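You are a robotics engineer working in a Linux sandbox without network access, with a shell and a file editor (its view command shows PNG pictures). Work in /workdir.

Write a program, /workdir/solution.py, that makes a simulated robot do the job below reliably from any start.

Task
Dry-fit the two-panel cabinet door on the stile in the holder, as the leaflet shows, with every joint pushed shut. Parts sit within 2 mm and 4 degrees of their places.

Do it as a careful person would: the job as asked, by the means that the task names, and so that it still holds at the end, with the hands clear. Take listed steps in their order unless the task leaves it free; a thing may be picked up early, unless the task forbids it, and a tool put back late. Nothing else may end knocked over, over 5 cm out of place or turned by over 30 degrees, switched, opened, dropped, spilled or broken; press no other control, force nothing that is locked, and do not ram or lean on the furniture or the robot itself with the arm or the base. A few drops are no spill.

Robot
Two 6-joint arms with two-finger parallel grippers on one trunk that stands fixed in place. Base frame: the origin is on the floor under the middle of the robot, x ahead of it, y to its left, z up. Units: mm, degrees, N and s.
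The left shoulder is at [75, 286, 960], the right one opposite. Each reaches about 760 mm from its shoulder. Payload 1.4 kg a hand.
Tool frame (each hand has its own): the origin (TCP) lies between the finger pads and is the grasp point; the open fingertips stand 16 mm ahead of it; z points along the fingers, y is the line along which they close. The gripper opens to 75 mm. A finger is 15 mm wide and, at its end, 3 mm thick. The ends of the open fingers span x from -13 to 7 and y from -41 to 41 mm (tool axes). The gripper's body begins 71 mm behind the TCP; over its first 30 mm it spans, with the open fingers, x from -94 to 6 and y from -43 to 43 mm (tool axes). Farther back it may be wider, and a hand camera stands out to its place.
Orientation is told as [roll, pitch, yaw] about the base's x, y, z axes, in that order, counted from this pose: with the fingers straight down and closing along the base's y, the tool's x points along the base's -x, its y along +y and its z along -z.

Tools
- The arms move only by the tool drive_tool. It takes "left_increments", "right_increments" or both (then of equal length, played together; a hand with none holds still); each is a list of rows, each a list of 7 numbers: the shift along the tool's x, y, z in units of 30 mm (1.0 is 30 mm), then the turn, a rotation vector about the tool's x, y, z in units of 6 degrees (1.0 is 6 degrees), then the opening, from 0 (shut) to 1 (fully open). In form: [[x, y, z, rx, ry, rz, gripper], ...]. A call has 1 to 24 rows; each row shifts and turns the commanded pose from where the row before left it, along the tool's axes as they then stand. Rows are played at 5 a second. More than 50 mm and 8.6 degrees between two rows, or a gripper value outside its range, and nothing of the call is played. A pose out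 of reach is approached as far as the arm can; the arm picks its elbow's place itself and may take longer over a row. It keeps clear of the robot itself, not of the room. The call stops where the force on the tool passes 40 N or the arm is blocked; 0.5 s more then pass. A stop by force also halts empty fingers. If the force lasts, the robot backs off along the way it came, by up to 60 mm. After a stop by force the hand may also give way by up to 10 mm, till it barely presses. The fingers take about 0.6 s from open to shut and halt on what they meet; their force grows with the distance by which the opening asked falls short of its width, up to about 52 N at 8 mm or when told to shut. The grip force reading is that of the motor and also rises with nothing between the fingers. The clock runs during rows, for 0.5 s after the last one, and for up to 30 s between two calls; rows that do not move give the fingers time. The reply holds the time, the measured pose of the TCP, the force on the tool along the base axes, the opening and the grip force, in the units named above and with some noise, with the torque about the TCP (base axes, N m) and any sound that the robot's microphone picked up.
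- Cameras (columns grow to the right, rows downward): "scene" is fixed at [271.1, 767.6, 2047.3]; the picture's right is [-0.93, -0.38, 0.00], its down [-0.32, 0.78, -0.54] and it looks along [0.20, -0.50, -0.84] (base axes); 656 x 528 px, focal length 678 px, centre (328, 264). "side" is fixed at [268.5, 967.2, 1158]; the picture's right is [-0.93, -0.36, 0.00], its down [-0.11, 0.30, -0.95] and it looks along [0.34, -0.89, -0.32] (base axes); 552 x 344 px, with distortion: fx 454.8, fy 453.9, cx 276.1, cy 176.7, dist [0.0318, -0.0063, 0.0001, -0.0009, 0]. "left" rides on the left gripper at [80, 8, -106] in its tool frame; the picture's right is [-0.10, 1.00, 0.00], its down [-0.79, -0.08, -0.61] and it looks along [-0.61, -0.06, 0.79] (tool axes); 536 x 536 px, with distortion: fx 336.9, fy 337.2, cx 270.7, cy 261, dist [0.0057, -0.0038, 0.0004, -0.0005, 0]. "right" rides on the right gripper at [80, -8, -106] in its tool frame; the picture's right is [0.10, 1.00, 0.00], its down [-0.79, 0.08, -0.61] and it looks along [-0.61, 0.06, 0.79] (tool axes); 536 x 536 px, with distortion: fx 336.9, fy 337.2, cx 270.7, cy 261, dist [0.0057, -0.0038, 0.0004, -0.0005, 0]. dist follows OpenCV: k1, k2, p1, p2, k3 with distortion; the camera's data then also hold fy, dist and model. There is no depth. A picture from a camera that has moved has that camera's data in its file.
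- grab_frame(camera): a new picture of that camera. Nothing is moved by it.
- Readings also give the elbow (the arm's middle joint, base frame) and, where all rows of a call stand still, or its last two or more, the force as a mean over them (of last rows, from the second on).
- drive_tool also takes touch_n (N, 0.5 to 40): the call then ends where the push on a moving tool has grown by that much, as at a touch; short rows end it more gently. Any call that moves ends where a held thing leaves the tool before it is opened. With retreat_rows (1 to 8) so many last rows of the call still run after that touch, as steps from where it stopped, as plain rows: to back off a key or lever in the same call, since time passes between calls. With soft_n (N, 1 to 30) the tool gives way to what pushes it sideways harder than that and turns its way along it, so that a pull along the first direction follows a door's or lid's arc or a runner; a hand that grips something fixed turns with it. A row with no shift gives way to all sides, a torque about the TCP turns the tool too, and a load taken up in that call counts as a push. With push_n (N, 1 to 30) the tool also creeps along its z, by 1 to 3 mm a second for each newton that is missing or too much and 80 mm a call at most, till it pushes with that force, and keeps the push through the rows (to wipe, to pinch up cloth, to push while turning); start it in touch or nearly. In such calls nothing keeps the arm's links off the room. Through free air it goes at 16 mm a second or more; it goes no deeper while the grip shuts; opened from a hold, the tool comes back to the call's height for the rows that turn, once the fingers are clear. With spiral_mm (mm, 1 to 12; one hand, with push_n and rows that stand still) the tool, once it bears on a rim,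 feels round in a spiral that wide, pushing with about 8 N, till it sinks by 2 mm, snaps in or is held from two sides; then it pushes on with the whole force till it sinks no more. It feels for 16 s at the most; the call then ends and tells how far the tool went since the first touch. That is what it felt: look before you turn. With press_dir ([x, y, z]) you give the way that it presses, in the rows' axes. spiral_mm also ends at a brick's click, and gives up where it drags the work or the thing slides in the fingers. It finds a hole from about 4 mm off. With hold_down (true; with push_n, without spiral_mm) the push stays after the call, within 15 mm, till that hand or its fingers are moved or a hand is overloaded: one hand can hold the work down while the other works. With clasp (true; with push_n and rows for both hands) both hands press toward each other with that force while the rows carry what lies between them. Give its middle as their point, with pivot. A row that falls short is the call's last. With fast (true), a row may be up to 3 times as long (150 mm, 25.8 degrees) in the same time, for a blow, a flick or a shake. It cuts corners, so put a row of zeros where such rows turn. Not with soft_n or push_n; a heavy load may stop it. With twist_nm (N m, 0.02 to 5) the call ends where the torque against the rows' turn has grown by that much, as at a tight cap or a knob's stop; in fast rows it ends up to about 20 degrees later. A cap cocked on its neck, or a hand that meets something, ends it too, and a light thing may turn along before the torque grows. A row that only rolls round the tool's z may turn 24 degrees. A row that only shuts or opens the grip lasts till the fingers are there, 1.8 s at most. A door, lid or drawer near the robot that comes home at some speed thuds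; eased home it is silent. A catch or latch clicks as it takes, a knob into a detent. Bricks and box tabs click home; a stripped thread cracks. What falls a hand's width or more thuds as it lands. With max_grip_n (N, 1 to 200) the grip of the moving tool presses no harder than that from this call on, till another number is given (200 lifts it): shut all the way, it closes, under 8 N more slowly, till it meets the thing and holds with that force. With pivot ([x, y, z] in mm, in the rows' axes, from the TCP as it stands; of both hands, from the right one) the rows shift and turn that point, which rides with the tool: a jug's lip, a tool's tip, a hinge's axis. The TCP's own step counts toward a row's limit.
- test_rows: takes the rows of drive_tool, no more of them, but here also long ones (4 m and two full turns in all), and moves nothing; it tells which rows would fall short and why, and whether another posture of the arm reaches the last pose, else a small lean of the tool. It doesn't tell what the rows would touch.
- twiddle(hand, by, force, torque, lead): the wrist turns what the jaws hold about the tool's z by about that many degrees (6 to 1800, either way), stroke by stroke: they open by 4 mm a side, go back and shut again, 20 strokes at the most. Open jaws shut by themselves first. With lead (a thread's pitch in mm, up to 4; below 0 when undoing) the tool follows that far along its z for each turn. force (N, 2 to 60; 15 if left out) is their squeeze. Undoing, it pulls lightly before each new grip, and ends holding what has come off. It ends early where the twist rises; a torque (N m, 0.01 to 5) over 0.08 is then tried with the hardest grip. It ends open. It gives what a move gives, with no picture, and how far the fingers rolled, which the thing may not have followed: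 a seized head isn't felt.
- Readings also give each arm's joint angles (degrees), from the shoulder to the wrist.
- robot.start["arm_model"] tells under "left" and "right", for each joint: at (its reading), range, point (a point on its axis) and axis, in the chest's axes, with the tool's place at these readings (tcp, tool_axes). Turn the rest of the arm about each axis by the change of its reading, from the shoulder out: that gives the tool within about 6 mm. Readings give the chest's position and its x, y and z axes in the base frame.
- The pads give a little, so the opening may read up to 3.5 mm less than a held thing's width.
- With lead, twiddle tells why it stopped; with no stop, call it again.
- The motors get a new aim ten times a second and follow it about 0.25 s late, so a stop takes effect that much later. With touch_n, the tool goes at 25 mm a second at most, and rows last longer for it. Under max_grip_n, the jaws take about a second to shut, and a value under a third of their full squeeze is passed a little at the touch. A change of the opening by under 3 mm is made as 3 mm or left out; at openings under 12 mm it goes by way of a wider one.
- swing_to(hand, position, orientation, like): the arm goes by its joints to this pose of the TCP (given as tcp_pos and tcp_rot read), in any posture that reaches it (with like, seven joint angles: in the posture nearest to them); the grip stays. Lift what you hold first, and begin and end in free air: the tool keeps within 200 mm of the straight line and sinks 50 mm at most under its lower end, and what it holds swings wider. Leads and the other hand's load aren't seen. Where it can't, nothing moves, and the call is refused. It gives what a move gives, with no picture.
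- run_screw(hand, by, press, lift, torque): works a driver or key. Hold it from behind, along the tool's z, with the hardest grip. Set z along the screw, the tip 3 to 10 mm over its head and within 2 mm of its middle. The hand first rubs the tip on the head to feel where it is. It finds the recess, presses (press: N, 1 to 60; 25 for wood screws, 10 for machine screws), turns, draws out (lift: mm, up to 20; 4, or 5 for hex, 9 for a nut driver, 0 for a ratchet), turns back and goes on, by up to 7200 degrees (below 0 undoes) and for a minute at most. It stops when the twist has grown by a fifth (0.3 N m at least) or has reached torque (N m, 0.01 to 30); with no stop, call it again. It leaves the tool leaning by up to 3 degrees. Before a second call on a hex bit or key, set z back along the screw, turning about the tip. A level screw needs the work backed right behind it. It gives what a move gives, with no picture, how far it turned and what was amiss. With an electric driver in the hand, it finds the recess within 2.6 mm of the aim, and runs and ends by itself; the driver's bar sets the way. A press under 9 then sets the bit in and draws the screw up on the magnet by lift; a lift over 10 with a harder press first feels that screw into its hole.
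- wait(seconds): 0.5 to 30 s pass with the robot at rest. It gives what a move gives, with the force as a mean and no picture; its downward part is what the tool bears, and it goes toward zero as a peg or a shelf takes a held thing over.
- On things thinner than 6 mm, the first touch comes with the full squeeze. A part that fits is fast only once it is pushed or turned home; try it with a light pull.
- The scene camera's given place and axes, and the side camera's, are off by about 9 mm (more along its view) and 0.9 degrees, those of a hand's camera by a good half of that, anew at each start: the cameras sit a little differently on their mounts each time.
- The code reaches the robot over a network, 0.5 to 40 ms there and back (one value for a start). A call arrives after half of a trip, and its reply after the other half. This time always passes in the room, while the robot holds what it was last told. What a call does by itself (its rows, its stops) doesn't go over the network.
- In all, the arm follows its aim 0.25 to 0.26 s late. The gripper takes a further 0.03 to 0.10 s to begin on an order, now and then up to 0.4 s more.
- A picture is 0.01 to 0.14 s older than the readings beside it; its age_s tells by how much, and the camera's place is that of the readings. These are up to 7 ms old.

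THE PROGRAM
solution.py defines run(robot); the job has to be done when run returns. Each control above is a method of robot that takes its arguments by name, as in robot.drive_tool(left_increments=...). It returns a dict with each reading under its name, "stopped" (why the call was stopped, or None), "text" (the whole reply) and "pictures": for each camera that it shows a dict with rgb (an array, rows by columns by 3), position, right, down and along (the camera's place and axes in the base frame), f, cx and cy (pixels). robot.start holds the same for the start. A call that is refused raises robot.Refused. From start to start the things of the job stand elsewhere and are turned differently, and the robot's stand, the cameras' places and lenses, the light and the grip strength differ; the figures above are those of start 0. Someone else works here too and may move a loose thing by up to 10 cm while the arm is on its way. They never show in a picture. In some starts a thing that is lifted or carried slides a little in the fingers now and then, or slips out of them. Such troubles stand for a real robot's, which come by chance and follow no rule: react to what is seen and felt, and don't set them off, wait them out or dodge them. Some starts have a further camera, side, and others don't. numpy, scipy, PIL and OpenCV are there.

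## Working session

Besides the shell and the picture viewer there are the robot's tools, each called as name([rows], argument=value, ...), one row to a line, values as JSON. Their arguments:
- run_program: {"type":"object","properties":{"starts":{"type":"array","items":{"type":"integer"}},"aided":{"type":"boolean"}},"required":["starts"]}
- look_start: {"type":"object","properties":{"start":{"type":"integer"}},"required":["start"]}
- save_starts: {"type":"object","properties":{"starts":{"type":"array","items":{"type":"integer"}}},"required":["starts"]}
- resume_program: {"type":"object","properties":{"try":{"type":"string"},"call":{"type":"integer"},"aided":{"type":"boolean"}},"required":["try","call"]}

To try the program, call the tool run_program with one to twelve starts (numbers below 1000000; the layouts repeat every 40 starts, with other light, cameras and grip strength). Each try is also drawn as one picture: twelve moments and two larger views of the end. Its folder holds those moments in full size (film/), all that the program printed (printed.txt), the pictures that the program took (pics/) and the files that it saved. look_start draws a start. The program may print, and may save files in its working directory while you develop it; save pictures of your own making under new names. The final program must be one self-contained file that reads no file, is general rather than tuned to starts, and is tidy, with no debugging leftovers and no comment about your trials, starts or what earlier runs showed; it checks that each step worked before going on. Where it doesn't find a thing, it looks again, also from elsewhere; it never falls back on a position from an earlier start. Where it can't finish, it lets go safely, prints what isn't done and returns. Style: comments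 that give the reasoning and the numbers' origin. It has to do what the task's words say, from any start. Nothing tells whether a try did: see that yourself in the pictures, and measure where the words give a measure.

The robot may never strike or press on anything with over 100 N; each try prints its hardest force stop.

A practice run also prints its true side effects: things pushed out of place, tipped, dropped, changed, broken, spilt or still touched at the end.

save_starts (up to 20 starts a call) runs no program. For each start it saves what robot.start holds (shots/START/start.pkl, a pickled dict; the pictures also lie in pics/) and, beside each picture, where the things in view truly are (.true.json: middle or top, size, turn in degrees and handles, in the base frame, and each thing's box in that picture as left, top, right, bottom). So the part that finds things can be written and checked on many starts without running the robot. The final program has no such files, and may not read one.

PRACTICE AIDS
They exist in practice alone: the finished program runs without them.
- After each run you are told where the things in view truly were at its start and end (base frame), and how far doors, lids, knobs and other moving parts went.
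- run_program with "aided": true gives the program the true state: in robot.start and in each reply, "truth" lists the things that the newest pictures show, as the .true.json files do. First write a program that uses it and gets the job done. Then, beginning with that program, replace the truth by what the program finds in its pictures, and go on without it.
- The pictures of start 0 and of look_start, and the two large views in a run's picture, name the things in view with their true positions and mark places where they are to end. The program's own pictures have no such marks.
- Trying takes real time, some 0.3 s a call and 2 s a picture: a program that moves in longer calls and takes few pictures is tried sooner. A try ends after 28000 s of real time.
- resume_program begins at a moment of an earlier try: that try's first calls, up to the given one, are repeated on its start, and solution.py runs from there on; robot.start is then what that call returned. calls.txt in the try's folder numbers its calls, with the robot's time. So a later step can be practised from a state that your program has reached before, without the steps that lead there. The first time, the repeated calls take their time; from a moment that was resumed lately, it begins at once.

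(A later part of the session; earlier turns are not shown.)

```bash
cd /workdir; cat src/h_plan.py src/i_skills.py
```

```text
# ---------------------------------------------------------------------------
# Planning: which hand grips a part how, and whether it has to change hands on its way
# ---------------------------------------------------------------------------

HANDOVER = 1.0                          # costs are counted in hand-overs


def cramp(gap, leeway):
    """What it costs to work close to things, or close to the arm's limits."""
    return np.where((gap > 0.5) & (leeway > 1), 0.7 * np.clip(1 - gap / 8, 0, 1)
                    + 0.6 * np.clip(1 - leeway / 35, 0, 1) ** 2, np.inf)


def pick_pose(arm, part, grasp, lean):
    """Where the jaws shut. A leaning hand tips the part into line as it grips and lifts."""
    T = part.T @ grasp
    across = unit(T[..., :3, 1] * (1, 1, 0))
    outward = np.sign((across * (T[..., :3, 3] - (60, 300 * arm.side, 0))).sum(-1, keepdims=True))
    return tipped(T, np.cross(across * outward, Z), lean)


def pick_opening(width, lean):
    return np.minimum(width + 20 + lean / 2, OPEN)


def pick_options(cell, arm, part):
    """The cost of each grasp for taking the part from where it rests, and the lean it needs."""
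    grasps = part.kind.grasps
    best, leans = np.full(len(grasps.T), np.inf), np.zeros(len(grasps.T))
    for lean in part.kind.leans:
        T = pick_pose(arm, part, grasps.T, lean)
        q, leeway = arm.solve(np.array([T, T @ shift(z=-grasps.approach / 2),
                                        T @ shift(z=-grasps.approach), shift(z=part.kind.lift) @ T]))
        leeway, cost = leeway.min(0), grasps.cost + (lean / 25) ** 2
        i = np.flatnonzero((leeway > 1) & (cost < best))
        balls = arm.balls(q[:3, i], pick_opening(grasps.width[i], lean))
        cost = cost[i] + cramp(body_gap(balls, ARM_RADII, cell.obstacles()).min(0), leeway[i])
        leans[i[cost < best[i]]] = lean
        best[i] = np.minimum(best[i], cost)
    return best, leans


def pick_cost(cell, part):
    return min(pick_options(cell, arm, part)[0].min() for arm in cell.arms)


class Fitting:
    """One way to put a part into its seat: turned by a flip, and leaning toward the robot."""

    def __init__(self, seat, flip, lean, hold):
        self.seat, self.flip, self.lean, self.hold = seat, flip, lean, hold
        self.tilt = max(lean, seat.wedge)       # as it arrives
        self.at_mouth = hold > seat.entry - 8

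    def tool(self, grasp, height, tilt, beyond=0.0):
        """The tool's pose with the part above its seat, tilted toward the robot about its foot.

        The foot is the near lower edge, `beyond` mm farther from the robot than in the seat.
        """
        seat, half = self.seat, self.seat.kind.shape.half
        T = seat.T
        if seat.rails and height < seat.entry - 8:      # the rails now go along with the part
            T = seat.upright
            beyond -= np.sin(tilt * DEG) * (height - 8.6) * np.interp(seat.entry - height, (8, 35), (0, 1))
        axis, up = T[:3, 0] * -np.sign(T[1, 0]), upward(T)[:3, 2]
        away = np.cross(up, axis)
        T = pose(EYE, up * height + away * beyond) @ T
        return tipped(T @ self.flip @ grasp, axis, tilt, T[:3, 3] - up * half[2] - away * half[1])


def seat_options(cell, arm, part, seat, grasps):
    """The cost of each grasp for fitting the part, and the way that it would be fitted."""
    best, ways = np.full(len(grasps.T), np.inf), np.full(len(grasps.T), None)
    things = cell.obstacles(part)
    for (lean, hold, extra), flip in itertools.product(seat.ways, part.kind.flips):
        way = Fitting(seat, flip, lean, hold)
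        cost = grasps.cost + extra
        i = np.flatnonzero(cost < best)
        G = grasps.T[i]
        last = way.tool(G, hold, lean)
        back = grasps.back[i] * (part.shape is not PANEL)       # a panel drops out of the way
        q, leeway = arm.solve(np.array([last, last @ shift(z=-back), way.tool(G, seat.entry - 2, lean),
                                        way.tool(G, seat.entry + 10, way.tilt)]))
        leeway = leeway.min(0) - 3
        i, q, leeway = i[leeway > 1], q[:, leeway > 1], leeway[leeway > 1]
        gap = body_gap(arm.balls(q, grasps.width[i] + 6), ARM_RADII, things).min(0)
        cost = cost[i] + cramp(gap, leeway) + bool(seat.joints) * arm.give(q[0]) / 25
        ways[i[cost < best[i]]] = way
        best[i] = np.minimum(best[i], cost)
    return best, ways


class Meetings:
    """Random poses of a part in the air over the bench, where both hands may reach it."""

    def __init__(self, cell, part):
        self.cell, self.part, count = cell, part, 700
        x = max(cell.holder.T[0, 3] - 150, 390)
        self.T = pose(Rotation.random(count, random_state=cell.rng).as_matrix(),
                      cell.rng.uniform((x - 30, -70, 860), (x + 40, 70, 1080), (count, 3)))

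    def reached(self, arm, grasps):
        return arm.solve(self.T @ grasps.T[:, None])[1] > 20

    def costs(self, giver, given, taken):
        """For every pair of a grasp of the giver and one of the other hand."""
        chances = self.reached(giver, given) @ self.reached(giver.other, taken).T.astype(float)
        cost = np.full(chances.shape, np.inf)
        holding = hand_centres(given.T, given.width + 6)
        taking = hand_centres(taken.T, pick_opening(taken.width, 0) - 6)
        for i, row in enumerate(chances):
            j = np.flatnonzero(row > 1)
            gap = ball_gap(holding[i], HAND_BALLS[:, 3], taking[j], HAND_BALLS[:, 3])
            cost[i, j] = np.where(gap > 4, HANDOVER + 1 / row[j] + np.clip(1 - gap / 16, 0, 1),
                                  np.inf)
        return cost

    def best(self, giver, given, taken):
        """The part's pose at which one pair of grasps has the most room, or None."""
        taker, kind, things = giver.other, self.part.kind, self.cell.obstacles(self.part)
        (a, a_leeway), (b, b_leeway) = (
            arm.solve(self.T @ G.T @ shift(z=np.linspace(0, -G.approach, 3))[:, None])
            for arm, G in ((giver, given), (taker, taken)))
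        leeway = np.minimum(a_leeway, b_leeway).min(0)
        i = np.flatnonzero(leeway > 8)
        a, b = giver.balls(a[:, i], given.width + 8), taker.balls(b[:, i], taken.width + 14)
        part, arms = apply(self.T[i], kind.balls), slice(len(HAND_BALLS), None)
        room = np.minimum.reduce([
            body_gap(a, ARM_RADII, things).min(0), body_gap(b, ARM_RADII, things).min(0),
            body_gap(part, kind.radii, things),
            *(ball_gap(p[0][:, arms], ARM_RADII[arms], q[0], ARM_RADII) for p, q in ((a, b), (b, a))),
            *(ball_gap(p[0][:, arms], ARM_RADII[arms], part, kind.radii) for p in (a, b))])
        hands = np.minimum(ball_gap(a[0], ARM_RADII, b, ARM_RADII),
                           ball_gap(a, ARM_RADII, b[0], ARM_RADII)).min(0)
        cost = self.T[i, 2, 3] / 200 - np.minimum(room, 45) / 30 - np.minimum(leeway[i], 50) / 50
        cost[(room < 18) | (hands < 2)] = np.inf
        return self.T[i[cost.argmin()]] if np.isfinite(cost).any() else None


def cheapest(cost, count):
    index = np.argsort(cost)[:count]
    return index[np.isfinite(cost[index])]


class Plan:
    """The cheapest chain of grasps from where a part is into its seat; only its start is kept.

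    `arm` has or takes the part by `grasp` (leaning by `lean`). It then fits it in the `way`
    given, or else passes it on at the pose `meeting` to the other hand's grasp `taken`.
    """

    def __init__(self, cell, part, seat):
        self.part, grasps, self.cost = part, part.kind.grasps[:], np.inf
        # What has failed is not just repeated: each setback makes the choice more random.
        grasps.cost = grasps.cost + cell.rng.uniform(0, 0.2 * cell.setbacks, len(grasps.cost))
        self.way = self.meeting = None
        ends = {arm: seat_options(cell, arm, part, seat, grasps) for arm in cell.arms}
        holder = cell.hand_with(part)
        if holder:
            held = Grasps(holder.grasp[None], np.array([holder.width]),
                          np.array([0.5 * max(cell.setbacks - 1, 0)]), part.kind.way_out(holder.grasp[None]))
            starts = {holder: (held, np.zeros(1), np.zeros(1))}
        else:
            starts = {arm: (grasps, *pick_options(cell, arm, part)) for arm in cell.arms}
        for arm, (first, cost, leans) in starts.items():
            end, ways = seat_options(cell, arm, part, seat, first) if holder else ends[arm]
            i = np.argmin(cost + end)
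            if cost[i] + end[i] < self.cost:
                self.cost, self.way = cost[i] + end[i], ways[i]
                self.arm, self.grasp, self.lean = arm, first[i], leans[i]
        meetings = Meetings(cell, part)
        for twice, (arm, (first, cost, leans)) in itertools.product((0, 1), starts.items()):
            end = ends[arm if twice else arm.other][0]
            if cost.min() + end.min() + (1 + twice) * HANDOVER >= self.cost:
                continue
            i, k = cheapest(cost, 12 if twice else 36), cheapest(end, 16 if twice else 48)
            if twice:
                j = np.arange(len(grasps.T))
                back = meetings.costs(arm, grasps[k], grasps).T + end[k]
            else:
                j, back = k, end[k, None]
            there = cost[i, None] + meetings.costs(arm, first[i], grasps[j]) + grasps.cost[j]
            for _ in range(25):
                total = there + back.min(1)
                a, b = np.unravel_index(total.argmin(), total.shape)
                c = back[b].argmin()
                if total[a, b] >= self.cost:
                    break
                if twice and meetings.best(arm.other, grasps[j[b]], grasps[k[c]]) is None:
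                    back[b, c] = np.inf
                elif (meeting := meetings.best(arm, first[i[a]], grasps[j[b]])) is None:
                    there[a, b] = np.inf
                else:
                    self.cost, self.way, self.meeting = total[a, b], None, meeting
                    self.arm, self.grasp, self.lean = arm, first[i[a]], leans[i[a]]
                    self.taken = grasps[j[b]]


# ---------------------------------------------------------------------------
# Taking a part, and passing it from hand to hand
# ---------------------------------------------------------------------------

def clamp(arm, part, width):
    """Shuts the jaws and, if they close on the part, notes how it must now lie between them."""
    before = part.T
    arm.jaws(0)
    if not -4.5 < arm.width - width < 2.5:
        raise Setback(f"the jaws did not close on the {part.name}")
    arm.other.held, part.carrier, part.examined, part.jammed = None, None, False, False
    arm.held, arm.grasp, arm.gripped = part, squared(inv(before) @ arm.tool()), width


def close_in(cell, arm, goal, approach, freedoms):
    """Brings the fingers to a goal in two stages, each after a look."""
    for stop, mm, reach in ((approach - 21, 8, 30), (0, 2, 10)):
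        cell.locate([arm], freedoms(mm), reach, 0.38)       # things in the trays show faintly
        off = log6(inv(goal()) @ arm.tool())[:3]
        if norm(off[:2]) > 3:
            arm.move(goal() @ shift(z=off[2]))
        arm.settle(goal() @ shift(z=-stop))


def take(cell, plan, part):
    arm, grasp = plan.arm, plan.grasp

    def goal():
        return pick_pose(arm, part, grasp.T, plan.lean)

    cell.park(arm.other)
    arm.jaws(pick_opening(grasp.width, plan.lean))
    cell.travel(arm, goal() @ shift(z=-grasp.approach))
    cell.group(part)[0].examined = False        # until the close look has borne it out
    close_in(cell, arm, goal, grasp.approach, lambda mm: cell.loose(part, mm))
    cell.group(part)[0].examined = True
    lifted = shift(z=part.kind.lift) @ goal()
    clamp(arm, part, grasp.width)
    say('clamped', arm.width, log6(inv(grasp.T) @ arm.grasp))
    arm.move(lifted)
    cell.look([arm], [cell.in_jaws(arm)], 20)


def hand_over(cell, plan, part):
    giver, taker, taken = plan.arm, plan.arm.other, plan.taken
    if ball_gap(giver.balls(giver.solve(plan.meeting @ giver.grasp)[0]), ARM_RADII,
                taker.balls(), ARM_RADII) < 60:
        cell.park(taker)
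    cell.travel(giver, plan.meeting @ giver.grasp)
    taker.jaws(pick_opening(taken.width, 0) - 4)
    cell.travel(taker, part.T @ taken.T @ shift(z=-taken.approach))
    close_in(cell, taker, lambda: part.T @ taken.T, taken.approach,
             lambda mm: [in_space(part, mm, mm / 2)])
    clamp(taker, part, taken.width)
    draw_back(giver, part)
    cell.look([taker], [cell.in_jaws(taker)], 20)


def put_down(cell, arm):
    """Lays the held part on a free spot of the bench, as flat as the grasp allows."""
    part, count = arm.held, 3000
    R = (rz(cell.rng.uniform(0, 360, count)) @ rx(15 * cell.rng.integers(24, size=count))
         @ ry(90 * cell.rng.integers(4, size=count)))
    places = cell.holder.T[:3, 3] + cell.rng.uniform((-190, -500, 0), (100, 500, 0), (count, 3))
    places[:, 2] = TABLE + np.abs(R[:, 2]) @ part.shape.half
    T = pose(R, places)
    q, leeway = arm.solve(np.array([T, shift(z=30) @ T]) @ arm.grasp)
    i = np.flatnonzero(leeway.min(0) > 5)
    room = body_gap(apply(T[i], part.kind.balls), part.kind.radii, cell.obstacles(part), bench=False)
    gap = body_gap(arm.balls(q[0, i], arm.width + 14), ARM_RADII, cell.obstacles(part))
    cost = places[i, 2] / 5 - room / 20 + cramp(np.minimum(gap, room - 8), leeway.min(0)[i])
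    if not np.isfinite(cost).any():
        raise Setback(f"there is no room to put the {part.name} down")
    goal = T[i[cost.argmin()]] @ arm.grasp
    cell.park(arm.other)
    cell.travel(arm, shift(z=30) @ goal)
    arm.move(shift(z=-2) @ goal, speed=4)
    let_go(arm)


def draw_back(arm, part):
    arm.jaws(arm.width + 15)
    arm.move(arm.tool() @ shift(z=-part.kind.way_out(arm.grasp) - 3))


def let_go(arm):
    arm.relax()
    part, arm.held = arm.held, None
    draw_back(arm, part)


# ---------------------------------------------------------------------------
# Sliding the stand round where no hand gets in line with its panels, and back again
# ---------------------------------------------------------------------------

GRIP_RADIUS = 75.0      # of the stand's friction on the bench: 50 if spread evenly, 90 at the corners
SHORT = 22.0            # the fingers start this far from what they are to push


class Stroke:
    """A push with the shut fingers along `way`, at one of some spots above each other.

    All is given in the stand's frame. The stand turns about a fixed pivot, and the hand turns with it. `bearing` is the point
    of the tool that pushes, and R are the turns of the tool that would do, relative to the stand.
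    """

    def __init__(self, stand, spots, way, bearing, R):
        self.stand, self.way, self.bearing = stand, way, bearing
        self.lever = np.cross(spots[0], way)[2]
        self.pivot = np.cross(Z, way) * GRIP_RADIUS ** 2 / self.lever
        self.hands = np.vstack([pose(R, spot - R @ bearing) for spot in spots])

    def place(self, angle):
        return self.stand.T @ about(self.pivot, rz(angle * np.sign(self.lever)))

    def choose_hand(self, cell, angle):
        """The cost of pushing this far, with the arm and the pose that are best for it."""
        group = cell.group(self.stand)
        others, places = cell.obstacles(*group), [self.place(a) for a in np.linspace(0, angle, 5)]
        rim = np.column_stack(grid(np.linspace(-65, 65, 6), np.linspace(-40, 40, 4), [0]))
        room = body_gap(apply(np.array(places), rim), np.full(len(rim), 12), others, bench=False)
        if room[1:].min() < min(room[0], 6):
            return np.inf, None, None
        start = self.stand.T @ shift(*-SHORT * self.way) @ self.hands
        poses = np.array([start @ shift(z=-35), start, *(T @ self.hands for T in places[1:]),
                          places[-1] @ self.hands @ shift(z=-40)])
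        options = []
        for arm in cell.arms:
            q, leeway = arm.solve(poses)
            i = np.flatnonzero(leeway.min(0) > 4)
            balls, cost = arm.balls(q[:, i], 0), np.full(len(self.hands), np.inf)
            cost[i] = cramp(np.minimum(body_gap(balls, ARM_RADII, others).min(0) - 4,
                                       body_gap(balls[:2], ARM_RADII, group).min(0)), leeway.min(0)[i])
            options.append((cost.min(), arm, self.hands[cost.argmin()]))
        return min(options, key=lambda option: option[0])

    def play(self, cell, arm, hand, angle):
        stand, short = self.stand, shift(*-SHORT * self.way) @ hand
        cell.park(arm.other)
        cell.shut(arm)
        cell.travel(arm, stand.T @ short @ shift(z=-40))
        stand.examined = False
        close_in(cell, arm, lambda: stand.T @ short, 40, lambda mm: cell.loose(stand, mm))
        places = np.array([self.place(a) for a in np.linspace(0, angle, 8)])
        group, motion = cell.group(stand), places[-1] @ inv(stand.T)
        # It takes about 2 N to slide the stand.
        arm.through(list(arm.solve(places @ hand)[0]), 6, point=self.bearing,
                    force=2 * places[4, :3, :3] @ self.way)
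        for body in group:
            body.T = motion @ body.T
        say('stroke', angle, log6(stand.T), log6(inv(stand.T @ hand) @ arm.tool()))
        clear = shift(*-6 * stand.T[:3, :3] @ self.way) @ arm.tool()
        arm.move(clear)
        arm.move(clear @ shift(z=-40))


def pointing(headings, dips, rolls):
    """Turns of the tool with the fingers pointing one way and dipping, the jaws level at roll 0."""
    heading, dip, roll = grid(headings, dips, rolls)
    return rz(heading) @ ry(dip - 90) @ DOWN @ rz(roll)


def hooks(cell, stand):
    """The fingers reach in behind a panel's upright edge and draw it along, too low to tip it."""
    for panel, end, face, slant in itertools.product(cell.group(stand)[1:], (-1, 1), (-1, 1),
                                                     (25, 40, 52, 64)):
        fingers = rz(-end * face * slant) @ (-end * X)
        way = np.cross(Z, fingers) * end * face
        R = pointing([np.arctan2(fingers[1], fingers[0]) / DEG], range(0, 61, 15), (-90, 0, 90, 180))
        # The fingers taper steeply on the side away from the camera, and would slip off there.
        yield Stroke(stand, apply(inv(stand.T) @ panel.T, [(60 * end, 0, z) for z in (-25, -5, 20)]),
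                     way, np.array([0, 0, -3.0]), R[R[:, :, 0] @ way > -0.5])


def pokes(stand):
    """The fingertips push on one of the stand's sides, near a corner."""
    for axis, side, end, slant in itertools.product((0, 1), (-1, 1), (-0.7, -0.35, 0.35, 0.7), (-20, 0, 20)):
        way = rz(slant) @ EYE[axis] * -side
        yield Stroke(stand, [STAND.half * (side * EYE[axis] + end * EYE[1 - axis]) + 4 * Z], way,
                     np.array([0, 0, 14.0]), pointing(np.arctan2(way[1], way[0]) / DEG + np.arange(-60, 61, 20),
                                                      (25, 40, 55, 70), (-90, 0, 90, 180)))


def slide_stand(cell, stand, strokes, angles, fault, enough):
    """Plays the stroke that leaves the least fault in the stand's place, if that is an improvement."""
    best, choice = fault(stand.T) - 0.1, None
    for angle in angles:
        for stroke in strokes:
            cost, arm, hand = stroke.choose_hand(cell, angle)
            if np.isfinite(cost) and (total := cost / 3 + fault(stroke.place(angle))) < best:
                best, choice = total, (stroke, arm, hand, angle)
        if best < enough:
            break
    if not choice:
        raise Setback("the stand cannot be slid round")
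    say('slide', '%.2f' % best, choice[1].name, choice[3], choice[0].way, choice[0].pivot, log6(choice[2]))
    choice[0].play(cell, *choice[1:])


def bring_round(cell, stand):
    group = cell.group(stand)

    def fault(T):
        """What it would cost to take the panels out one after the other."""
        before, motion, total = [body.T for body in group], T @ inv(stand.T), 0
        for body in group:
            body.T = motion @ body.T
        for panel in group[1:]:
            reach = max(arm.solve(panel.T @ PANEL_KIND.grasps.T)[1].max() for arm in cell.arms)
            total += min(pick_cost(cell, panel), 1.5) + max(30 - reach, 0) / 50
        for body, T in zip(group, before):
            body.T = T
        return total

    cell.displaced.setdefault(stand, stand.T)
    slide_stand(cell, stand, list(hooks(cell, stand)), (15, 24, 35, 45, 55, 65), fault, 0.4)


def put_back(cell):
    """Pushes the stand back to well within the 50 mm and 30 degrees that it may be out of place."""
    for stand, home in cell.displaced.items():
        def fault(T):
            way = log6(inv(home) @ T)
            return np.hypot(norm(way[:2]) / 50, abs((way[5] + 90) % 180 - 90) / 30)

        for _ in range(6):
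            survey(cell)
            say('put back', '%.2f' % fault(stand.T), log6(inv(home) @ stand.T))
            if fault(stand.T) < 0.7:
                break
            slide_stand(cell, stand, list(pokes(stand)), (5, 10, 16, 23, 31, 40, 50), fault, 0)
    cell.displaced = {}
```

```bash
cd /workdir; W=150 ./ev 11 | grep -v 'line\|FAR' | awk '/===== /{f=1} f' | cut -c1-150 | tail -75
```

```text
[284] entered [-0.2 -0.3 12.5 -0.2 -0.3 12.4] [-3.1 -3.1 -0.6] []
[286] push 14 [-0. 0.4 2.6 -0. 0.3 2.5] [-1.3 -1.3 0.] give 5.8
[288] seen [-0.2 -0.2 2.5 -0.2 -0.3 2.5] [0.1 -0.1 -0.1 -0. -0.2 0.] []
[290] push 22 [0.5 -0.2 0.4 0.5 -0.3 0.4] [-3.6 -1.6 -0.7] give 5.7
[292] seen [0.2 -0.2 -0.3 0.2 -0.4 -0.3] [0.2 0. -0.1 -0. 0.2 -0.1] []
[297] seated lower right tenon [-0. 0. -0.2 -0. 0. -0.2] []
[297] true -0.24576959713725444 [([597.0, -68.0, 797.0], -91.0, 0)]
[297] ===== left rail
[302] still stile 0.39 1.0
[302] still rail 0.37 1.0
[302] plan 0.7 left [0. 10.6 19.2 58.1 -58.1 75.7] 0.0 (0, 0)
[312] plan 0.4 left [-0.1 10.5 19.4 58.2 -58.3 75.8] 0.0 (0, 0)
[326] down [-0.1 0.5 14.6 -0.1 0.5 14.6] [-0.7 1.2 0.3]
[328] entered [0.6 0.5 14.7 0.6 0.4 14.8] [-0.7 1.2 0.3] []
[330] push 16 [1.2 -1.7 0.3 1.2 -1.8 0.3] [-1.9 -0.3 0.8] give 9.2
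[332] seen [0.6 -0.7 0.2 0.6 -0.6 0.1] [-0.6 -0. -0.1 0.2 1. 0.] []
[337] seated left rail [0.5 -0.3 0.1 0.5 -0.6 0.] []
[337] true 0.04378679800025509 [([597.0, 246.0, 862.0], -90.0, 180)]
[337] ===== middle rail
[342] still stile 0.40 1.0
[342] still rail 0.39 1.0
[342] plan 1.7 left [0. 7.8 51.8 100.8 -100.8 41.8] 0.0 None
[354] plan 1.6 left [-0. 6.9 52. 100.9 -100.9 41.3] 0.0 None
[374] plan 0.6 right [-0. 11.7 -28. 46.8 -46.6 80.9] 0.0 (0, 0)
[390] down [0.2 0.3 19.1 0.2 0.1 19.1] [-1.7 -1.5 -0.7]
[394] entered [2.7 0.2 1.6 2.7 0.1 2.1] [3. 2.8 -0.3] []
[396] push 16 [2.7 1.2 -0.4 2.7 0.7 0.5] [-6.7 -6.8 -1.5] give 8.9
[398] seen [2.7 0.6 0.1 2.7 0.2 1.] [-0.2 -0. 0.1 0. 0. 0.1] []
[403] seated middle rail [0.3 0.5 0.1 0.3 -0.3 0.3] []
[403] true 0.18796274368877874 [([597.0, 89.0, 862.0], -91.0, 180)]
[403] ===== right rail
[408] still stile 0.41 1.0
[408] still rail 0.40 1.0
[408] plan 1.0 left [0. 9.5 49.5 90.7 90.7 -52.4] 0.0 (0, 0)
[418] plan 0.4 left [0.2 9.5 49.6 90.5 91.1 -53.1] 0.0 (0, 0)
[441] down [-0.3 -3.8 20.5 -0.3 -3.6 20.4] [2.3 -3.2 1.2]
[445] entered [0.6 -1.3 18.9 0.6 -2.4 19.2] [-4.2 4. -0.3] []
[473] down [-0.2 -1.7 17.7 -0.2 -1.7 17.6] [0.1 -0.9 0.8]
[477] entered [2.3 0.3 0.6 2.3 1.3 0.6] [-2.1 2.2 -0.6] []
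[478] square 1.2012628038958928 [2. -0.4 1.5 0.6 -0.1 0.2]
[483] seated right rail [0.4 0.6 1. 0.4 0.7 0.8] []
[501] press right 0 18 give 6.7 pitch 36 sunk 3.0 [-0. 0.3 1.2 -0. 0.3 1.] [-0.2 0. -2.1] []
[502] drive_tool ['right hand out of reach, approached as far as the arm can: row 6 (row 6: the arm would meet the other arm; short by 29.0 mm and 6.0
[505] press right 0 27 give 6.6 pitch 36 sunk 1.2 [-0. 0.1 0.8 -0. 0.1 0.7] [-2.4 1.7 -2.1] []
[508] seated right rail [0. 0.2 1.1 0. -0.2 1.] []
[530] drive_tool ['right hand out of reach, approached as far as the arm can: row 14 (row 14: the arm would meet the other arm; short by 3.0 mm and 1.
[533] press right 0 18 give 4.0 pitch 36 sunk 89.9 [0. 0. 0. 0. 0. 0.] [-65.1 -18.5 -88.3] []
[536] seated right rail [-0. 0.1 -0.2 -0. 0.3 -0.4] []
[536] true -0.27803837250873187 [([602.0, -68.0, 863.0], 90.0, 5)]
[536] ===== left panel
[541] still stile 0.39 0.0
[541] plan 0.9 right [61.5 0. 58. 127.3 0. -127.3] 0.0 (3, 20)
[557] SETBACK the jaws did not close on the panel
[564] drive_tool ['right hand out of reach, approached as far as the arm can: row 21 (row 21: joint 4 at its end (1 is at the shoulder); short by 12.0
[565] dump(cell,f'setback{N[1]:04d}.pkl'); _regain(cell)
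 ~~~~~~~^^^^^^
 cell.park(arm)
 ~~~~~~~~~^^^^^
 self.travel(arm, arm.tool(PARKED))
 ~~~~~~~~~~~^^^^^^^^^^^^^^^^^^^^^^^
 arm.through(self.route(arm, np.clip(goal, LOW, HIGH)), 24 if arm.held else 32, free=True)
 ~~~~~~~~~~~^^^^^^^^^^^^^^^^^^^^^^^^^^^^^^^^^^^^^^^^^^^^^^^^^^^^^^^^^^^^^^^^^^^^^^^^^^^^^^
 self.glide([self.aim_for(q, travel) + self.lead(q, force, point)
 ~~~~~~~~~~^^^^^^^^^^^^^^^^^^^^^^^^^^^^^^^^^^^^^^^^^^^^^^^^^^^^^^
 for q, travel in zip(path, travels)], speed)
 ^^^^^^^^^^^^^^^^^^^^^^^^^^^^^^^^^^^^^^^^^^^^
 self.play(np.vstack([rows] + [rows[-1]] * rest))
 ~~~~~~~~~^^^^^^^^^^^^^^^^^^^^^^^^^^^^^^^^^^^^^^^
 reply = self.robot.drive_tool(**{f"{self.name}_increments": rows.tolist()}, **options)
 r=getattr(s.r,n)(**k); N[1]+=1
 ~~~~~~~~~~~~^^
Refused: row 1 steps farther than a row can; nothing moved
```

```bash
cd /workdir; for s in 20 3 7 12 9 11; do echo "== $s"; ./trc $s | grep '=====\|SETBACK' | cut -c1-100 | tr '\n' ';' | sed 's/=====//g' | cut -c1-1400; echo; done
```

```text
== 20
[5]  lower stile;[60]  lower left tenon;[142]  lower middle tenon;[191]  lower right tenon;[242]  left rail;[286]  middle rail;[325]  right rail;[388]  right panel;

== 3
[6]  lower stile;[102]  lower left tenon;[144]  lower middle tenon;[189]  lower right tenon;[232]  left rail;[275]  middle rail;[316]  right rail;[371]  right panel;

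== 7
[5]  lower stile;[107]  lower left tenon;[162]  lower middle tenon;[247]  lower right tenon;[342]  left rail;[397]  middle rail;[453]  right rail;[575]  left panel;

== 12
[5]  lower stile;[94]  lower left tenon;[176]  lower middle tenon;[259] SETBACK the tenon has not gone into its seat;[265]  lower middle tenon;[292]  lower right tenon;[334]  left rail;[342] SETBACK the rail is not where it should be;[345]  left rail;[401]  middle rail;[442]  right rail;[498]  right panel;[542] SETBACK something holds the right arm back;[546]  right panel;

== 9
[5]  lower stile;[112]  lower left tenon;[181]  lower middle tenon;[223]  lower right tenon;[266]  left rail;[422] SETBACK the rail does not go in;[428]  left rail;[555] SETBACK the rail does not go in;[561]  left rail;[586]  middle rail;[608] SETBACK the rail is not where it should be;[612]  middle rail;[617] SETBACK the rail is not where it should be;[621]  middle rail;[626] SETBACK the rail is not where it should be;[630]  middle rail;[635] SETBACK the rail is not where it should be;[639]  middle rail;[681] SETBACK the rail is not where it should be;[687]  middle rail;[699] SETBACK the jaws did not close on the rail;[706]  middle rail;[817] SETBACK the rail keeps changing hands;[821]  middle rail;[942] SETBACK the rail keeps changing hands;

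== 11
[5]  lower stile;[119]  lower left tenon;[176]  lower middle tenon;[255]  lower right tenon;[297]  left rail;[337]  middle rail;[403]  right rail;[536]  left panel;[557] SETBACK the jaws did not close on the panel;
```

```bash
cd /workdir; W=420 ./trc 11 | awk -F'[][]' '$2>=483 && $2<=565' | grep -v 'look L' | cut -c1-420 | head -50; sed -n 500,566p runs/028_start11/calls.txt | cut -c1-150 | grep -v grab | head -50
```

```text
[483] seated right rail [0.4 0.6 1. 0.4 0.7 0.8] []
[501] press right 0 18 give 6.7 pitch 36 sunk 3.0 [-0. 0.3 1.2 -0. 0.3 1.] [-0.2 0. -2.1] []
[502] drive_tool ['right hand out of reach, approached as far as the arm can: row 6 (row 6: the arm would meet the other arm; short by 29.0 mm and 6.0 degrees)', 'stopped in row 7 (right hand): the arm was blocked (hand on something outside); the commanded pose is now the measured one']
[505] press right 0 27 give 6.6 pitch 36 sunk 1.2 [-0. 0.1 0.8 -0. 0.1 0.7] [-2.4 1.7 -2.1] []
[508] seated right rail [0. 0.2 1.1 0. -0.2 1.] []
[517] FAR 0 right [9.6 3.3 1.3 -0.9 2. -0.7] [-0.1 -0.1 -0.6 -1.4 0.7 0.5] [-4.8 -1.8 0.5]
[518] FAR 1 right [7.5 2.1 2. -0.7 1.6 0.1] [0.1 -0.4 -0.1 -1.2 0.6 -0.2] [-3.6 -1.9 0.2]
[530] drive_tool ['right hand out of reach, approached as far as the arm can: row 14 (row 14: the arm would meet the other arm; short by 3.0 mm and 1.0 degrees)']
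[533] press right 0 18 give 4.0 pitch 36 sunk 89.9 [0. 0. 0. 0. 0. 0.] [-65.1 -18.5 -88.3] []
[536] seated right rail [-0. 0.1 -0.2 -0. 0.3 -0.4] []
[536] true -0.27803837250873187 [([602.0, -68.0, 863.0], 90.0, 5)]
[536] ===== left panel
[541] still stile 0.39 0.0
[541] show L125
[541] plan 0.9 right [61.5 0. 58. 127.3 0. -127.3] 0.0 (3, 20)
[547] FAR 0 right [22.4 15.4 -9.3 -1.1 3.9 4.1] [0.5 2.7 -1.8 -20.4 0.9 15.] [-2.5 0.9 1.2]
[548] FAR 1 right [1.2 9.1 -2.2 -0.8 0.2 0.7] [0.1 1.1 -2.1 -0.4 0.9 0.7] [-0.8 0.8 0.4]
[553] FAR 0 right [23.3 14.8 -11.1 -1.2 3.8 3.9] [0.7 2.1 -2.1 -16.2 1.2 11.8] [-1.6 0.3 1.4]
[554] FAR 1 right [6.1 9.3 -0.6 -0.7 0.7 0.9] [-0.2 0.8 -2. -1.7 0.4 1.9] [-0.4 -0.3 0.3]
[557] PRINT setback: the jaws did not close on the panel
[557] SETBACK the jaws did not close on the panel
[564] drive_tool ['right hand out of reach, approached as far as the arm can: row 21 (row 21: joint 4 at its end (1 is at the shoulder); short by 12.0 mm and 6.0 degrees)']
[565] dump(cell,f'setback{N[1]:04d}.pkl'); _regain(cell)
502 811.9 s drive_tool
503 812.8 s drive_tool
506 815.0 s drive_tool
509 821.1 s drive_tool
510 823.3 s drive_tool
511 824.4 s drive_tool
512 829.2 s drive_tool
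513 834.6 s drive_tool
514 836.7 s drive_tool
517 838.9 s drive_tool
518 839.8 s drive_tool
519 840.8 s drive_tool
520 841.7 s drive_tool
521 842.7 s drive_tool
524 844.7 s drive_tool
525 845.7 s drive_tool
526 846.6 s drive_tool
527 847.6 s drive_tool
528 848.5 s drive_tool
529 850.5 s drive_tool
530 853.8 s drive_tool
531 854.8 s drive_tool
534 857.0 s drive_tool
537 863.2 s drive_tool
538 865.3 s drive_tool
539 870.7 s drive_tool
540 872.5 s drive_tool
542 876.5 s drive_tool
543 882.0 s drive_tool
544 884.5 s drive_tool
546 886.8 s drive_tool
547 888.9 s drive_tool
548 890.1 s drive_tool
549 891.0 s drive_tool
550 891.9 s drive_tool
551 892.9 s drive_tool
553 895.0 s drive_tool
554 896.2 s drive_tool
555 897.1 s drive_tool
556 898.1 s drive_tool
557 899.4 s drive_tool
558 900.5 s drive_tool
559 901.7 s drive_tool
560 903.9 s drive_tool
561 906.0 s drive_tool
562 908.2 s drive_tool
563 910.1 s drive_tool
564 915.3 s drive_tool
565 916.0 s swing_to
```

```bash
cd /workdir; cat src/d_hand.py; grep -h "out of reach" runs/02[5-8]*/trace.txt | sed 's/.*(row/(row/' | cut -c1-130
```

```text
# ---------------------------------------------------------------------------
# The robot's own shape and kinematics; side is +1 for the left arm, -1 for the right
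# ---------------------------------------------------------------------------

# Joint ranges and link lengths are those of robot.start["arm_model"], without its idle joint;
# the elbow is not taken past straight.
LOW = np.array([-148, -88, 16, -88, 2, -118.0])
HIGH = np.array([173, 118, 175, 88, 178, 118.0])
UPPER_ARM, FOREARM, ELBOW_CRANK, WRIST = 264.0, 245.0, 60.0, 74.2
TOOL = np.array([44.0, 0, 166])         # from where the last two axes cross to the TCP
OPEN = 75.0
PINCH = np.array([0, 0, 9.0])           # middle of the fingertips' bearing, in the tool's frame
FINGERTIP = np.array([5.0, 1.63, 16])   # the tip's corner nearest the camera, off the pad's face


def links(side, q):
    """The frames after each joint, and lastly the tool's, for angles q (... x 6)."""
    q = np.moveaxis(np.asarray(q, float), -1, 0)
    frames = [pose(rz(-side * q[0]), (60, 300 * side, 960))]
    for R, step in ((ry(q[1]), (20, 0, 0)), (ry(q[2]), (0, 0, UPPER_ARM)),
                    (ry(q[3]), (-ELBOW_CRANK, 0, FOREARM)),
                    (rx(side * (90 - q[4])), (0, 0, WRIST)),
                    (rz(-side * q[5]), (0, 0, 0)), (EYE, TOOL)):
        frames.append(frames[-1] @ pose(R, step))
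    return frames


def forward(side, q):
    return links(side, q)[-1]


def inverse(side, T):
    """The one set of angles for each pose, and how many mm the arm could stretch farther."""
    R = T[..., :3, :3]
    w = T[..., :3, 3] - R @ TOOL - (60, 300 * side, 960)
    heading = np.arctan2(w[..., 1], w[..., 0])
    M = rz(-heading / DEG) @ R
    pitch = (np.arctan2(M[..., 0, 2], M[..., 2, 2]) + 1) % (2 * np.pi) - 1
    out = norm(w[..., :2]) - 20 - WRIST * np.sin(pitch)
    up = w[..., 2] - WRIST * np.cos(pitch)
    fore, span = np.hypot(FOREARM, ELBOW_CRANK), np.hypot(out, up)
    # The elbow keeps a bend of 9 degrees: a straight arm can no longer be steered along itself.
    bend = np.arccos(np.clip((span ** 2 - UPPER_ARM ** 2 - fore ** 2) / (2 * UPPER_ARM * fore),
                             -1, np.cos(9 * DEG)))
    q2 = np.arctan2(out, up) - np.arctan2(fore * np.sin(bend), UPPER_ARM + fore * np.cos(bend))
    q3 = bend + np.arctan2(ELBOW_CRANK, FOREARM)
    q5 = np.pi / 2 + side * np.arcsin(np.clip(M[..., 1, 2], -1, 1))
    q6 = -side * np.arctan2(M[..., 1, 0], M[..., 1, 1])
    q = np.stack([-side * heading, q2, q3, pitch - q2 - q3, q5, q6], -1)
    return q / DEG, UPPER_ARM + fore - 2 - span


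def torques(side, q, points, force):
    """What each joint bears (N m) when the arm exerts a force at a point, or at each of several."""
    frames = links(side, q)
    ways = (-side * Z, Y, Y, Y, -side * X, -side * Z)
    axes = np.array([f[:3, :3] @ way for f, way in zip(frames, ways)])
    levers = points[..., None, :] - np.array([f[:3, 3] for f in frames[:6]])
    return (np.cross(axes, levers) * force[..., None, :]).sum(-1) / 1000


def camera_mount(side):
    """The hand camera's nominal pose in the tool's frame."""
    u, _, v = np.linalg.svd([[-0.10 * side, -0.79, -0.61], [1, -0.08 * side, -0.06 * side],
                             [0, -0.61, 0.79]])
    return pose(u @ v, (80, 8 * side, -106))


# A finger in slices: z, then from and to along x, then its two faces off the pad's plane.
FINGER = np.array([[16, -6, 5, 0, 3.2], [0, -12, 5.5, 0, 5.5], [-22, -30, 6, 0.5, 13],
                   [-42, -56, 6, 2, 21], [-60, -90, 6, 3, 23]])


@functools.lru_cache(maxsize=None)
def hand_shape(opening):
    """The gripper as it hides things from a camera: two fingers, their rack and the motors."""
    shape = Shape()
    for sign in (-1, 1):
        slices = [corners((x0, sign * (opening / 2 + y0), z), (x1, sign * (opening / 2 + y1), z))
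                  for z, x0, x1, y0, y1 in FINGER]
        for a, b in zip(slices, slices[1:]):
            shape.solid(np.vstack([a, b]))
    shape.solid(corners((-92, -44, -86), (5, 44, -62)))
    return shape.solid(corners((-78, -34, -270), (-10, 34, -86))).done()


def hand_balls():
    """The gripper as it collides: rows of x, y, z, radius and the way it moves as the jaws open.

    All but the fingers are a few mm too big, as they need more leeway than the fingertips.
    """
    balls = []
    for z in (14.4, 11, 7, 3, -2, -8, -15, -23, -32, -42, -52):
        x0, x1, y0, y1 = (np.interp(-z, -FINGER[:, 0], column) for column in FINGER.T[1:])
        r = (y1 - y0) / 2
        for x in np.linspace(x0 + r, x1 - r, 4 if z > -40 else 6):
            balls += [(x, sign * (y0 + r), z, r, sign) for sign in (-1, 1)]
    balls += [(x, y, -75, 17, 0) for x, y in zip(*grid(np.linspace(-80, -8, 5), (-32, -11, 11, 32)))]
    balls += [(-44, 0, z, 36, 0) for z in (-105, -135, -166)] + [(-82, 0, -95, 20, 0)]
    balls += [(x, 0, -125 + x / 10, 9, 0) for x in range(0, 80, 12)]        # the camera's rod
    return np.array(balls + [(86, 0, -114, 24, 0)])                          # the camera


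HAND_BALLS = hand_balls()
FINGER_BALLS = HAND_BALLS[:, 4] != 0
# The rest of the arm: the number of the link, then x, y, z and radius in its frame.
LINK_BALLS = np.array([(1, 0, 0, z, 48) for z in (90, 150, 210, 264)]
                      + [(2, -60, 0, z, 46) for z in (30, 85, 140, 195, 245)]
                      + [(3, -25, 0, 35, 45), (3, -62, 0, 74, 38)])
ARM_RADII = np.concatenate([HAND_BALLS[:, 3], LINK_BALLS[:, 4]])


def hand_centres(T, opening):
    spread = np.asarray(opening)[..., None, None] / 2 * np.outer(HAND_BALLS[:, 4], Y)
    return apply(T, HAND_BALLS[:, :3] + spread)


def box_gaps(centres, radii, T, half):
    """How far balls stay off a box."""
    over = np.abs((centres - T[:3, 3]) @ T[:3, :3]) - half
    return norm(np.maximum(over, 0)) + np.minimum(over.max(-1), 0) - radii


def ball_gap(a, a_radii, b, b_radii):
    """The least gap between two sets of balls, or between stacks of such sets."""
    squares = ((a * a).sum(-1)[..., :, None] + (b * b).sum(-1)[..., None, :]
               - 2 * a @ np.swapaxes(b, -1, -2))
    return (np.sqrt(np.maximum(squares, 0)) - a_radii[:, None] - b_radii).min((-1, -2))


def body_gap(centres, radii, bodies, bench=True):
    """The least gap between each set of balls in a stack and the bodies, up to 60 mm."""
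    gap = np.minimum((centres[..., 2] - TABLE - radii).min(-1) if bench else 60, 60)
    gap = gap + np.zeros(centres.shape[:-2])
    flat, radii = centres.reshape(-1, *centres.shape[-2:]), np.asarray(radii, float)
    for body in bodies if len(flat) else ():
        near = box_gaps(flat, radii, body.T @ shift(*body.shape.middle), body.shape.half)
        sets, balls = np.nonzero(near < gap.reshape(-1, 1))
        for middle, half in body.shape.boxes:
            found = box_gaps(flat[sets, balls], radii[balls], body.T @ shift(*middle), half)
            least = gap.flatten()
            np.minimum.at(least, sets, found)
            gap = least.reshape(gap.shape)
    return gap


def overlaps(points, bodies):
    return body_gap(points, np.zeros(len(points)), bodies, bench=False) < 0
(row 6: the arm would meet the other arm; short by 29.0 mm and 6.0 degrees)', 'stopped in row 7 (right hand): the arm was blocked 
(row 14: the arm would meet the other arm; short by 3.0 mm and 1.0 degrees)']
(row 21: joint 4 at its end (1 is at the shoulder); short by 12.0 mm and 6.0 degrees)']
```

```bash
cd /workdir; W=150 ./ev 9 | awk -F'[][]' '$2>=255 && $2<=345' | cut -c1-150 | head -40; echo ...;  W=200 ./trc 9 | awk -F'[][]' '$2>=555 && $2<=706' | grep -v 'line\|PRINT\|show' | cut -c1-190 | head -90
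```

```text
[255] down [-0.6 0.1 15.4 -0.6 0.1 15.4] [2.2 0. -0.2]
[257] entered [0.5 0.6 15.1 0.5 0.6 15.1] [2.2 0. -0.2] []
[259] push 14 [1.1 0.2 -0.6 1.1 0.1 -0.6] [-2.3 -1.4 0.6] give 5.1
[261] seen [0.6 0.3 -0.5 0.6 0.2 -0.5] [0.2 0.1 -0.2 0.1 0.1 -0.] []
[266] seated lower right tenon [0.1 -0. -0.2 0.1 0.1 -0.4] []
[266] true -0.2878321219963009 [([547.0, -118.0, 797.0], -90.0, 1)]
[266] ===== left rail
[271] plan 2.3 left [0. -11. 0. -69.3 -69.3 -69.3] 0.0 None
[282] plan 2.3 left [-0.2 -11.6 -0.4 -69.3 -69.2 -69.4] 0.0 None
[298] plan 0.7 right [0.1 11.2 -43.3 69.4 -69.8 69.4] 0.0 (0, 0)
[311] down [-2. 2.5 19.6 -2. 2.3 19.3] [0.3 0.6 0.4]
[315] entered [-1.6 2.8 19.3 -1.6 2.3 19.3] [-0.3 -0.4 0.9] []
[333] down [-1.5 1.6 19.5 -1.5 1.5 19.3] [-0.7 -2.1 0.3]
[337] entered [-1. 2.4 19.3 -1. 2.2 19.] [0.9 0.1 1.9] []
...
[555] SETBACK the rail does not go in
[561] ===== left rail
[561] plan 1.4 right [-0.1 11.3 -43.2 69.3 -69.7 69.2] 0.0 (0, 0)
[566] look L126 ['left', 'right'] False sup 0.60/564 | rail 0.48/184 [0. 0. 0. 0. 0. 0.] | stile 0.44/161 [0. 0. 0. 0. 0. 0.] cam 0.0/0.0 0.2s
[566] look L127 ['left', 'right'] True sup 0.66/518 | rail 0.57/183 [3.3 -1.1 -4. -0.7 2.7 -0.8] | stile 0.47/125 [-0.1 0.2 0. -0.2 -0. -0.] cam 1.1/0.1 0.3s
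[569] look L128 ['left', 'right'] True sup 0.80/543 | rail 0.79/185 [-3.1 -0.1 3.6 0.2 -2.9 -0.1] | stile 0.75/152 [-0.1 0.2 0. -0.2 -0. -0.] cam 0.3/0.1 0.3s
[576] look L129 ['left', 'right'] True sup 0.82/498 | rail 0.85/183 [-0. -0.1 -0. 0.2 -0. -0.2] | stile 0.71/112 [-0.1 0.2 0. -0.2 -0. -0.] cam 1.1/0.1 0.2s
[577] down [-0.3 0.2 17.2 -0.3 0.1 17.5] [-1.6 -3.9 0.2]
[581] look L130 ['left', 'right'] True sup 0.80/476 | rail 0.83/180 [-0.1 -0.1 0.1 0.1 -0.1 -0.1] | stile 0.67/95 [0.1 0.1 0.1 -0.1 0. 0.] cam 0.9/0.1 0.3s
[581] entered [1.1 0.2 -0.4 1.1 0. 0.8] [-0.1 -0.9 0.9] []
[586] look L131 ['left', 'right'] True sup 0.83/501 | rail 0.87/210 [0.2 0. -0.7 0.2 1.9 -0.] | stile 0.82/299 [0.3 0.1 0.1 -0. 0. -0.] | rail 0.87/210 [0.2 0. 0. 0.1 0. -0.] | rail 0.87/210
[586] seated left rail [0.3 -0.1 0.4 0.3 -0.1 0.2] []
[586] true 0.2943997859697589 [([547.0, 196.0, 862.0], 90.0, 180)]
[586] ===== middle rail
[591] plan 0.5 left [0. 10.6 -2.8 58.1 -58.1 75.7] 0.0 (0, 0)
[594] look L133 ['left'] True sup 0.99/123 | rail 1.00/122 [-3.1 -4.3 -0. -0. 0.1 -0.1] cam 0.1/0.1 0.1s
[598] look L134 ['left'] True sup 0.96/127 | rail 1.00/122 [0. -0.4 0. 0. 0.1 0.] cam 0.2/0.1 0.1s
[600] clamped 55.7 [-0.5 0. 0.7 -0. 0.4 -0.]
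[602] look L135 ['left'] True sup 0.94/113 | rail 0.97/102 [0.8 0.1 0.4 -0.1 0.1 -0.] cam 1.0/0.3 0.7s
[602] plan 0.3 left [0.1 10.1 -4. 57.9 -57.9 75.9] 0.0 (0, 0)
[608] look L136 ['left', 'right'] False sup 0.75/624 | rail 0.81/292 [0. 0. 0. 0. 0. 0.] | stile 0.68/268 [0. 0. 0. 0. 0. 0.] | rail 0.48/96 [0. 0. 0. 0. 0. 0.] | rail 0.48/96 [0. 0. 0. 0. 0
[608] look L137 ['left', 'right'] False sup 0.75/624 | rail 0.81/292 [0. 0. 0. 0. 0. 0.] | stile 0.68/267 [0. 0. 0. 0. 0. 0.] | rail 0.48/96 [0. 0. 0. 0. 0. 0.] | rail 0.48/96 [0. 0. 0. 0. 0
[608] look L138 ['left', 'right'] False sup 0.75/624 | rail 0.81/292 [0. 0. 0. 0. 0. 0.] | stile 0.68/267 [0. 0. 0. 0. 0. 0.] | rail 0.48/96 [0. 0. 0. 0. 0. 0.] | rail 0.48/96 [0. 0. 0. 0. 0
[608] SETBACK the rail is not where it should be
[612] ===== middle rail
[612] plan 0.3 left [0. 10.1 -4. 57.9 -57.9 75.8] 0.0 (0, 0)
[617] look L139 ['left', 'right'] False sup 0.73/634 | rail 0.80/281 [0. 0. 0. 0. 0. 0.] | stile 0.63/284 [0. 0. 0. 0. 0. 0.] | rail 0.43/105 [0. 0. 0. 0. 0. 0.] | rail 0.43/105 [0. 0. 0. 0.
[617] look L140 ['left', 'right'] False sup 0.73/634 | rail 0.80/281 [0. 0. 0. 0. 0. 0.] | stile 0.63/284 [0. 0. 0. 0. 0. 0.] | rail 0.43/105 [0. 0. 0. 0. 0. 0.] | rail 0.43/105 [0. 0. 0. 0.
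[617] look L141 ['left', 'right'] False sup 0.73/634 | rail 0.80/281 [0. 0. 0. 0. 0. 0.] | stile 0.63/284 [0. 0. 0. 0. 0. 0.] | rail 0.43/105 [0. 0. 0. 0. 0. 0.] | rail 0.43/105 [0. 0. 0. 0.
[617] SETBACK the rail is not where it should be
[621] ===== middle rail
[621] plan 0.8 left [0. 10.1 -4. 57.9 -57.9 75.8] 0.0 (0, 0)
[626] look L142 ['left', 'right'] False sup 0.73/611 | rail 0.78/281 [0. 0. 0. 0. 0. 0.] | stile 0.64/270 [0. 0. 0. 0. 0. 0.] | rail 0.46/98 [0. 0. 0. 0. 0. 0.] | rail 0.46/98 [0. 0. 0. 0. 0
[626] look L143 ['left', 'right'] False sup 0.73/611 | rail 0.79/281 [0. 0. 0. 0. 0. 0.] | stile 0.64/270 [0. 0. 0. 0. 0. 0.] | rail 0.46/98 [0. 0. 0. 0. 0. 0.] | rail 0.46/98 [0. 0. 0. 0. 0
[626] look L144 ['left', 'right'] False sup 0.73/611 | rail 0.79/281 [0. 0. 0. 0. 0. 0.] | stile 0.64/270 [0. 0. 0. 0. 0. 0.] | rail 0.46/98 [0. 0. 0. 0. 0. 0.] | rail 0.46/98 [0. 0. 0. 0. 0
[626] SETBACK the rail is not where it should be
[630] ===== middle rail
[630] plan 1.3 left [0. 10.1 -4. 57.9 -57.9 75.8] 0.0 (0, 0)
[635] look L145 ['left', 'right'] False sup 0.74/620 | rail 0.81/282 [0. 0. 0. 0. 0. 0.] | stile 0.66/271 [0. 0. 0. 0. 0. 0.] | rail 0.46/95 [0. 0. 0. 0. 0. 0.] | rail 0.46/95 [0. 0. 0. 0. 0
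[635] look L146 ['left', 'right'] False sup 0.74/620 | rail 0.81/282 [0. 0. 0. 0. 0. 0.] | stile 0.65/271 [0. 0. 0. 0. 0. 0.] | rail 0.46/95 [0. 0. 0. 0. 0. 0.] | rail 0.46/95 [0. 0. 0. 0. 0
[635] look L147 ['left', 'right'] False sup 0.74/620 | rail 0.81/282 [0. 0. 0. 0. 0. 0.] | stile 0.65/271 [0. 0. 0. 0. 0. 0.] | rail 0.46/95 [0. 0. 0. 0. 0. 0.] | rail 0.46/95 [0. 0. 0. 0. 0
[635] SETBACK the rail is not where it should be
[639] ===== middle rail
[639] plan 1.8 left [0. 10.1 -4. 57.9 -57.9 75.8] 0.0 None
[644] look L148 ['right'] True sup 0.97/86 | rail 0.97/86 [0.7 -0.9 0.7 0.3 0. -0.] cam 0.0/0.0 0.1s
[648] look L149 ['right'] True sup 0.98/85 | rail 0.98/85 [-0.3 -0.1 0.4 -0.1 0.1 -0.] cam 0.2/0.0 0.1s
[655] look L150 ['right'] True sup 0.88/71 | rail 0.88/71 [0.4 -0. -0.6 -0.2 0.2 -0.] cam 0.0/0.0 0.9s
[655] plan 1.5 right [0.1 -10.3 -43.6 -69.2 -69.4 -69.1] 0.0 None
[660] look L151 ['left'] True sup 0.85/143 | rail 0.85/143 [-1.7 -0.2 2.1 -0.6 0.1 0.1] cam 0.1/0.0 0.1s
[663] look L152 ['left'] True sup 0.93/122 | rail 0.93/122 [-0.1 -0.3 -0.1 0.4 -0.2 0.] cam 0.1/0.0 0.1s
[668] look L153 ['left'] True sup 0.94/94 | rail 0.94/94 [-0.4 0.1 0.1 -0.2 -0.3 -0.] cam 0.0/0.0 0.9s
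[668] plan 1.8 left [-0. 8.1 28.3 101.2 101. -41.7] 0.0 (0, 0)
[674] look L154 ['left', 'right'] True sup 0.80/649 | rail 0.89/219 [4.4 0. 3.9 0.1 -0. 0.] | stile 0.75/261 [0.1 0.1 -0. -0.1 -0. 0.] | rail 0.51/73 [0. 0.1 0. -0. 0. 0.1] | rail 0.51/73 [0
[681] look L155 ['left', 'right'] False sup 0.77/658 | rail 0.89/220 [0. 0. 0. 0. 0. 0.] | stile 0.68/269 [0. 0. 0. 0. 0. 0.] | rail 0.45/93 [0. 0. 0. 0. 0. 0.] | rail 0.45/93 [0. 0. 0. 0. 0
[681] look L156 ['left', 'right'] False sup 0.77/658 | rail 0.89/220 [0. 0. 0. 0. 0. 0.] | stile 0.68/269 [0. 0. 0. 0. 0. 0.] | rail 0.45/93 [0. 0. 0. 0. 0. 0.] | rail 0.45/93 [0. 0. 0. 0. 0
[681] look L157 ['left', 'right'] False sup 0.77/658 | rail 0.89/220 [0. 0. 0. 0. 0. 0.] | stile 0.68/269 [0. 0. 0. 0. 0. 0.] | rail 0.45/93 [0. 0. 0. 0. 0. 0.] | rail 0.45/93 [0. 0. 0. 0. 0
[681] SETBACK the rail is not where it should be
[687] ===== middle rail
[687] plan 1.7 left [0. 7.6 34.2 101.1 101.1 -41.5] 0.0 None
[692] look L158 ['right'] True sup 0.83/290 | rail 0.92/122 [-1.4 -0.4 -7.4 -0.6 -0.1 0.3] cam 0.9/0.5 0.1s
[696] look L159 ['right'] True sup 0.81/212 | rail 0.85/88 [0. 0.5 -0.5 -0.1 -0.1 -0.] cam 0.4/0.1 0.1s
[699] SETBACK the jaws did not close on the rail
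[706] ===== middle rail
[706] plan 1.6 left [1.6 7. 42.2 101.8 101.5 -41.3] 0.0 None
```

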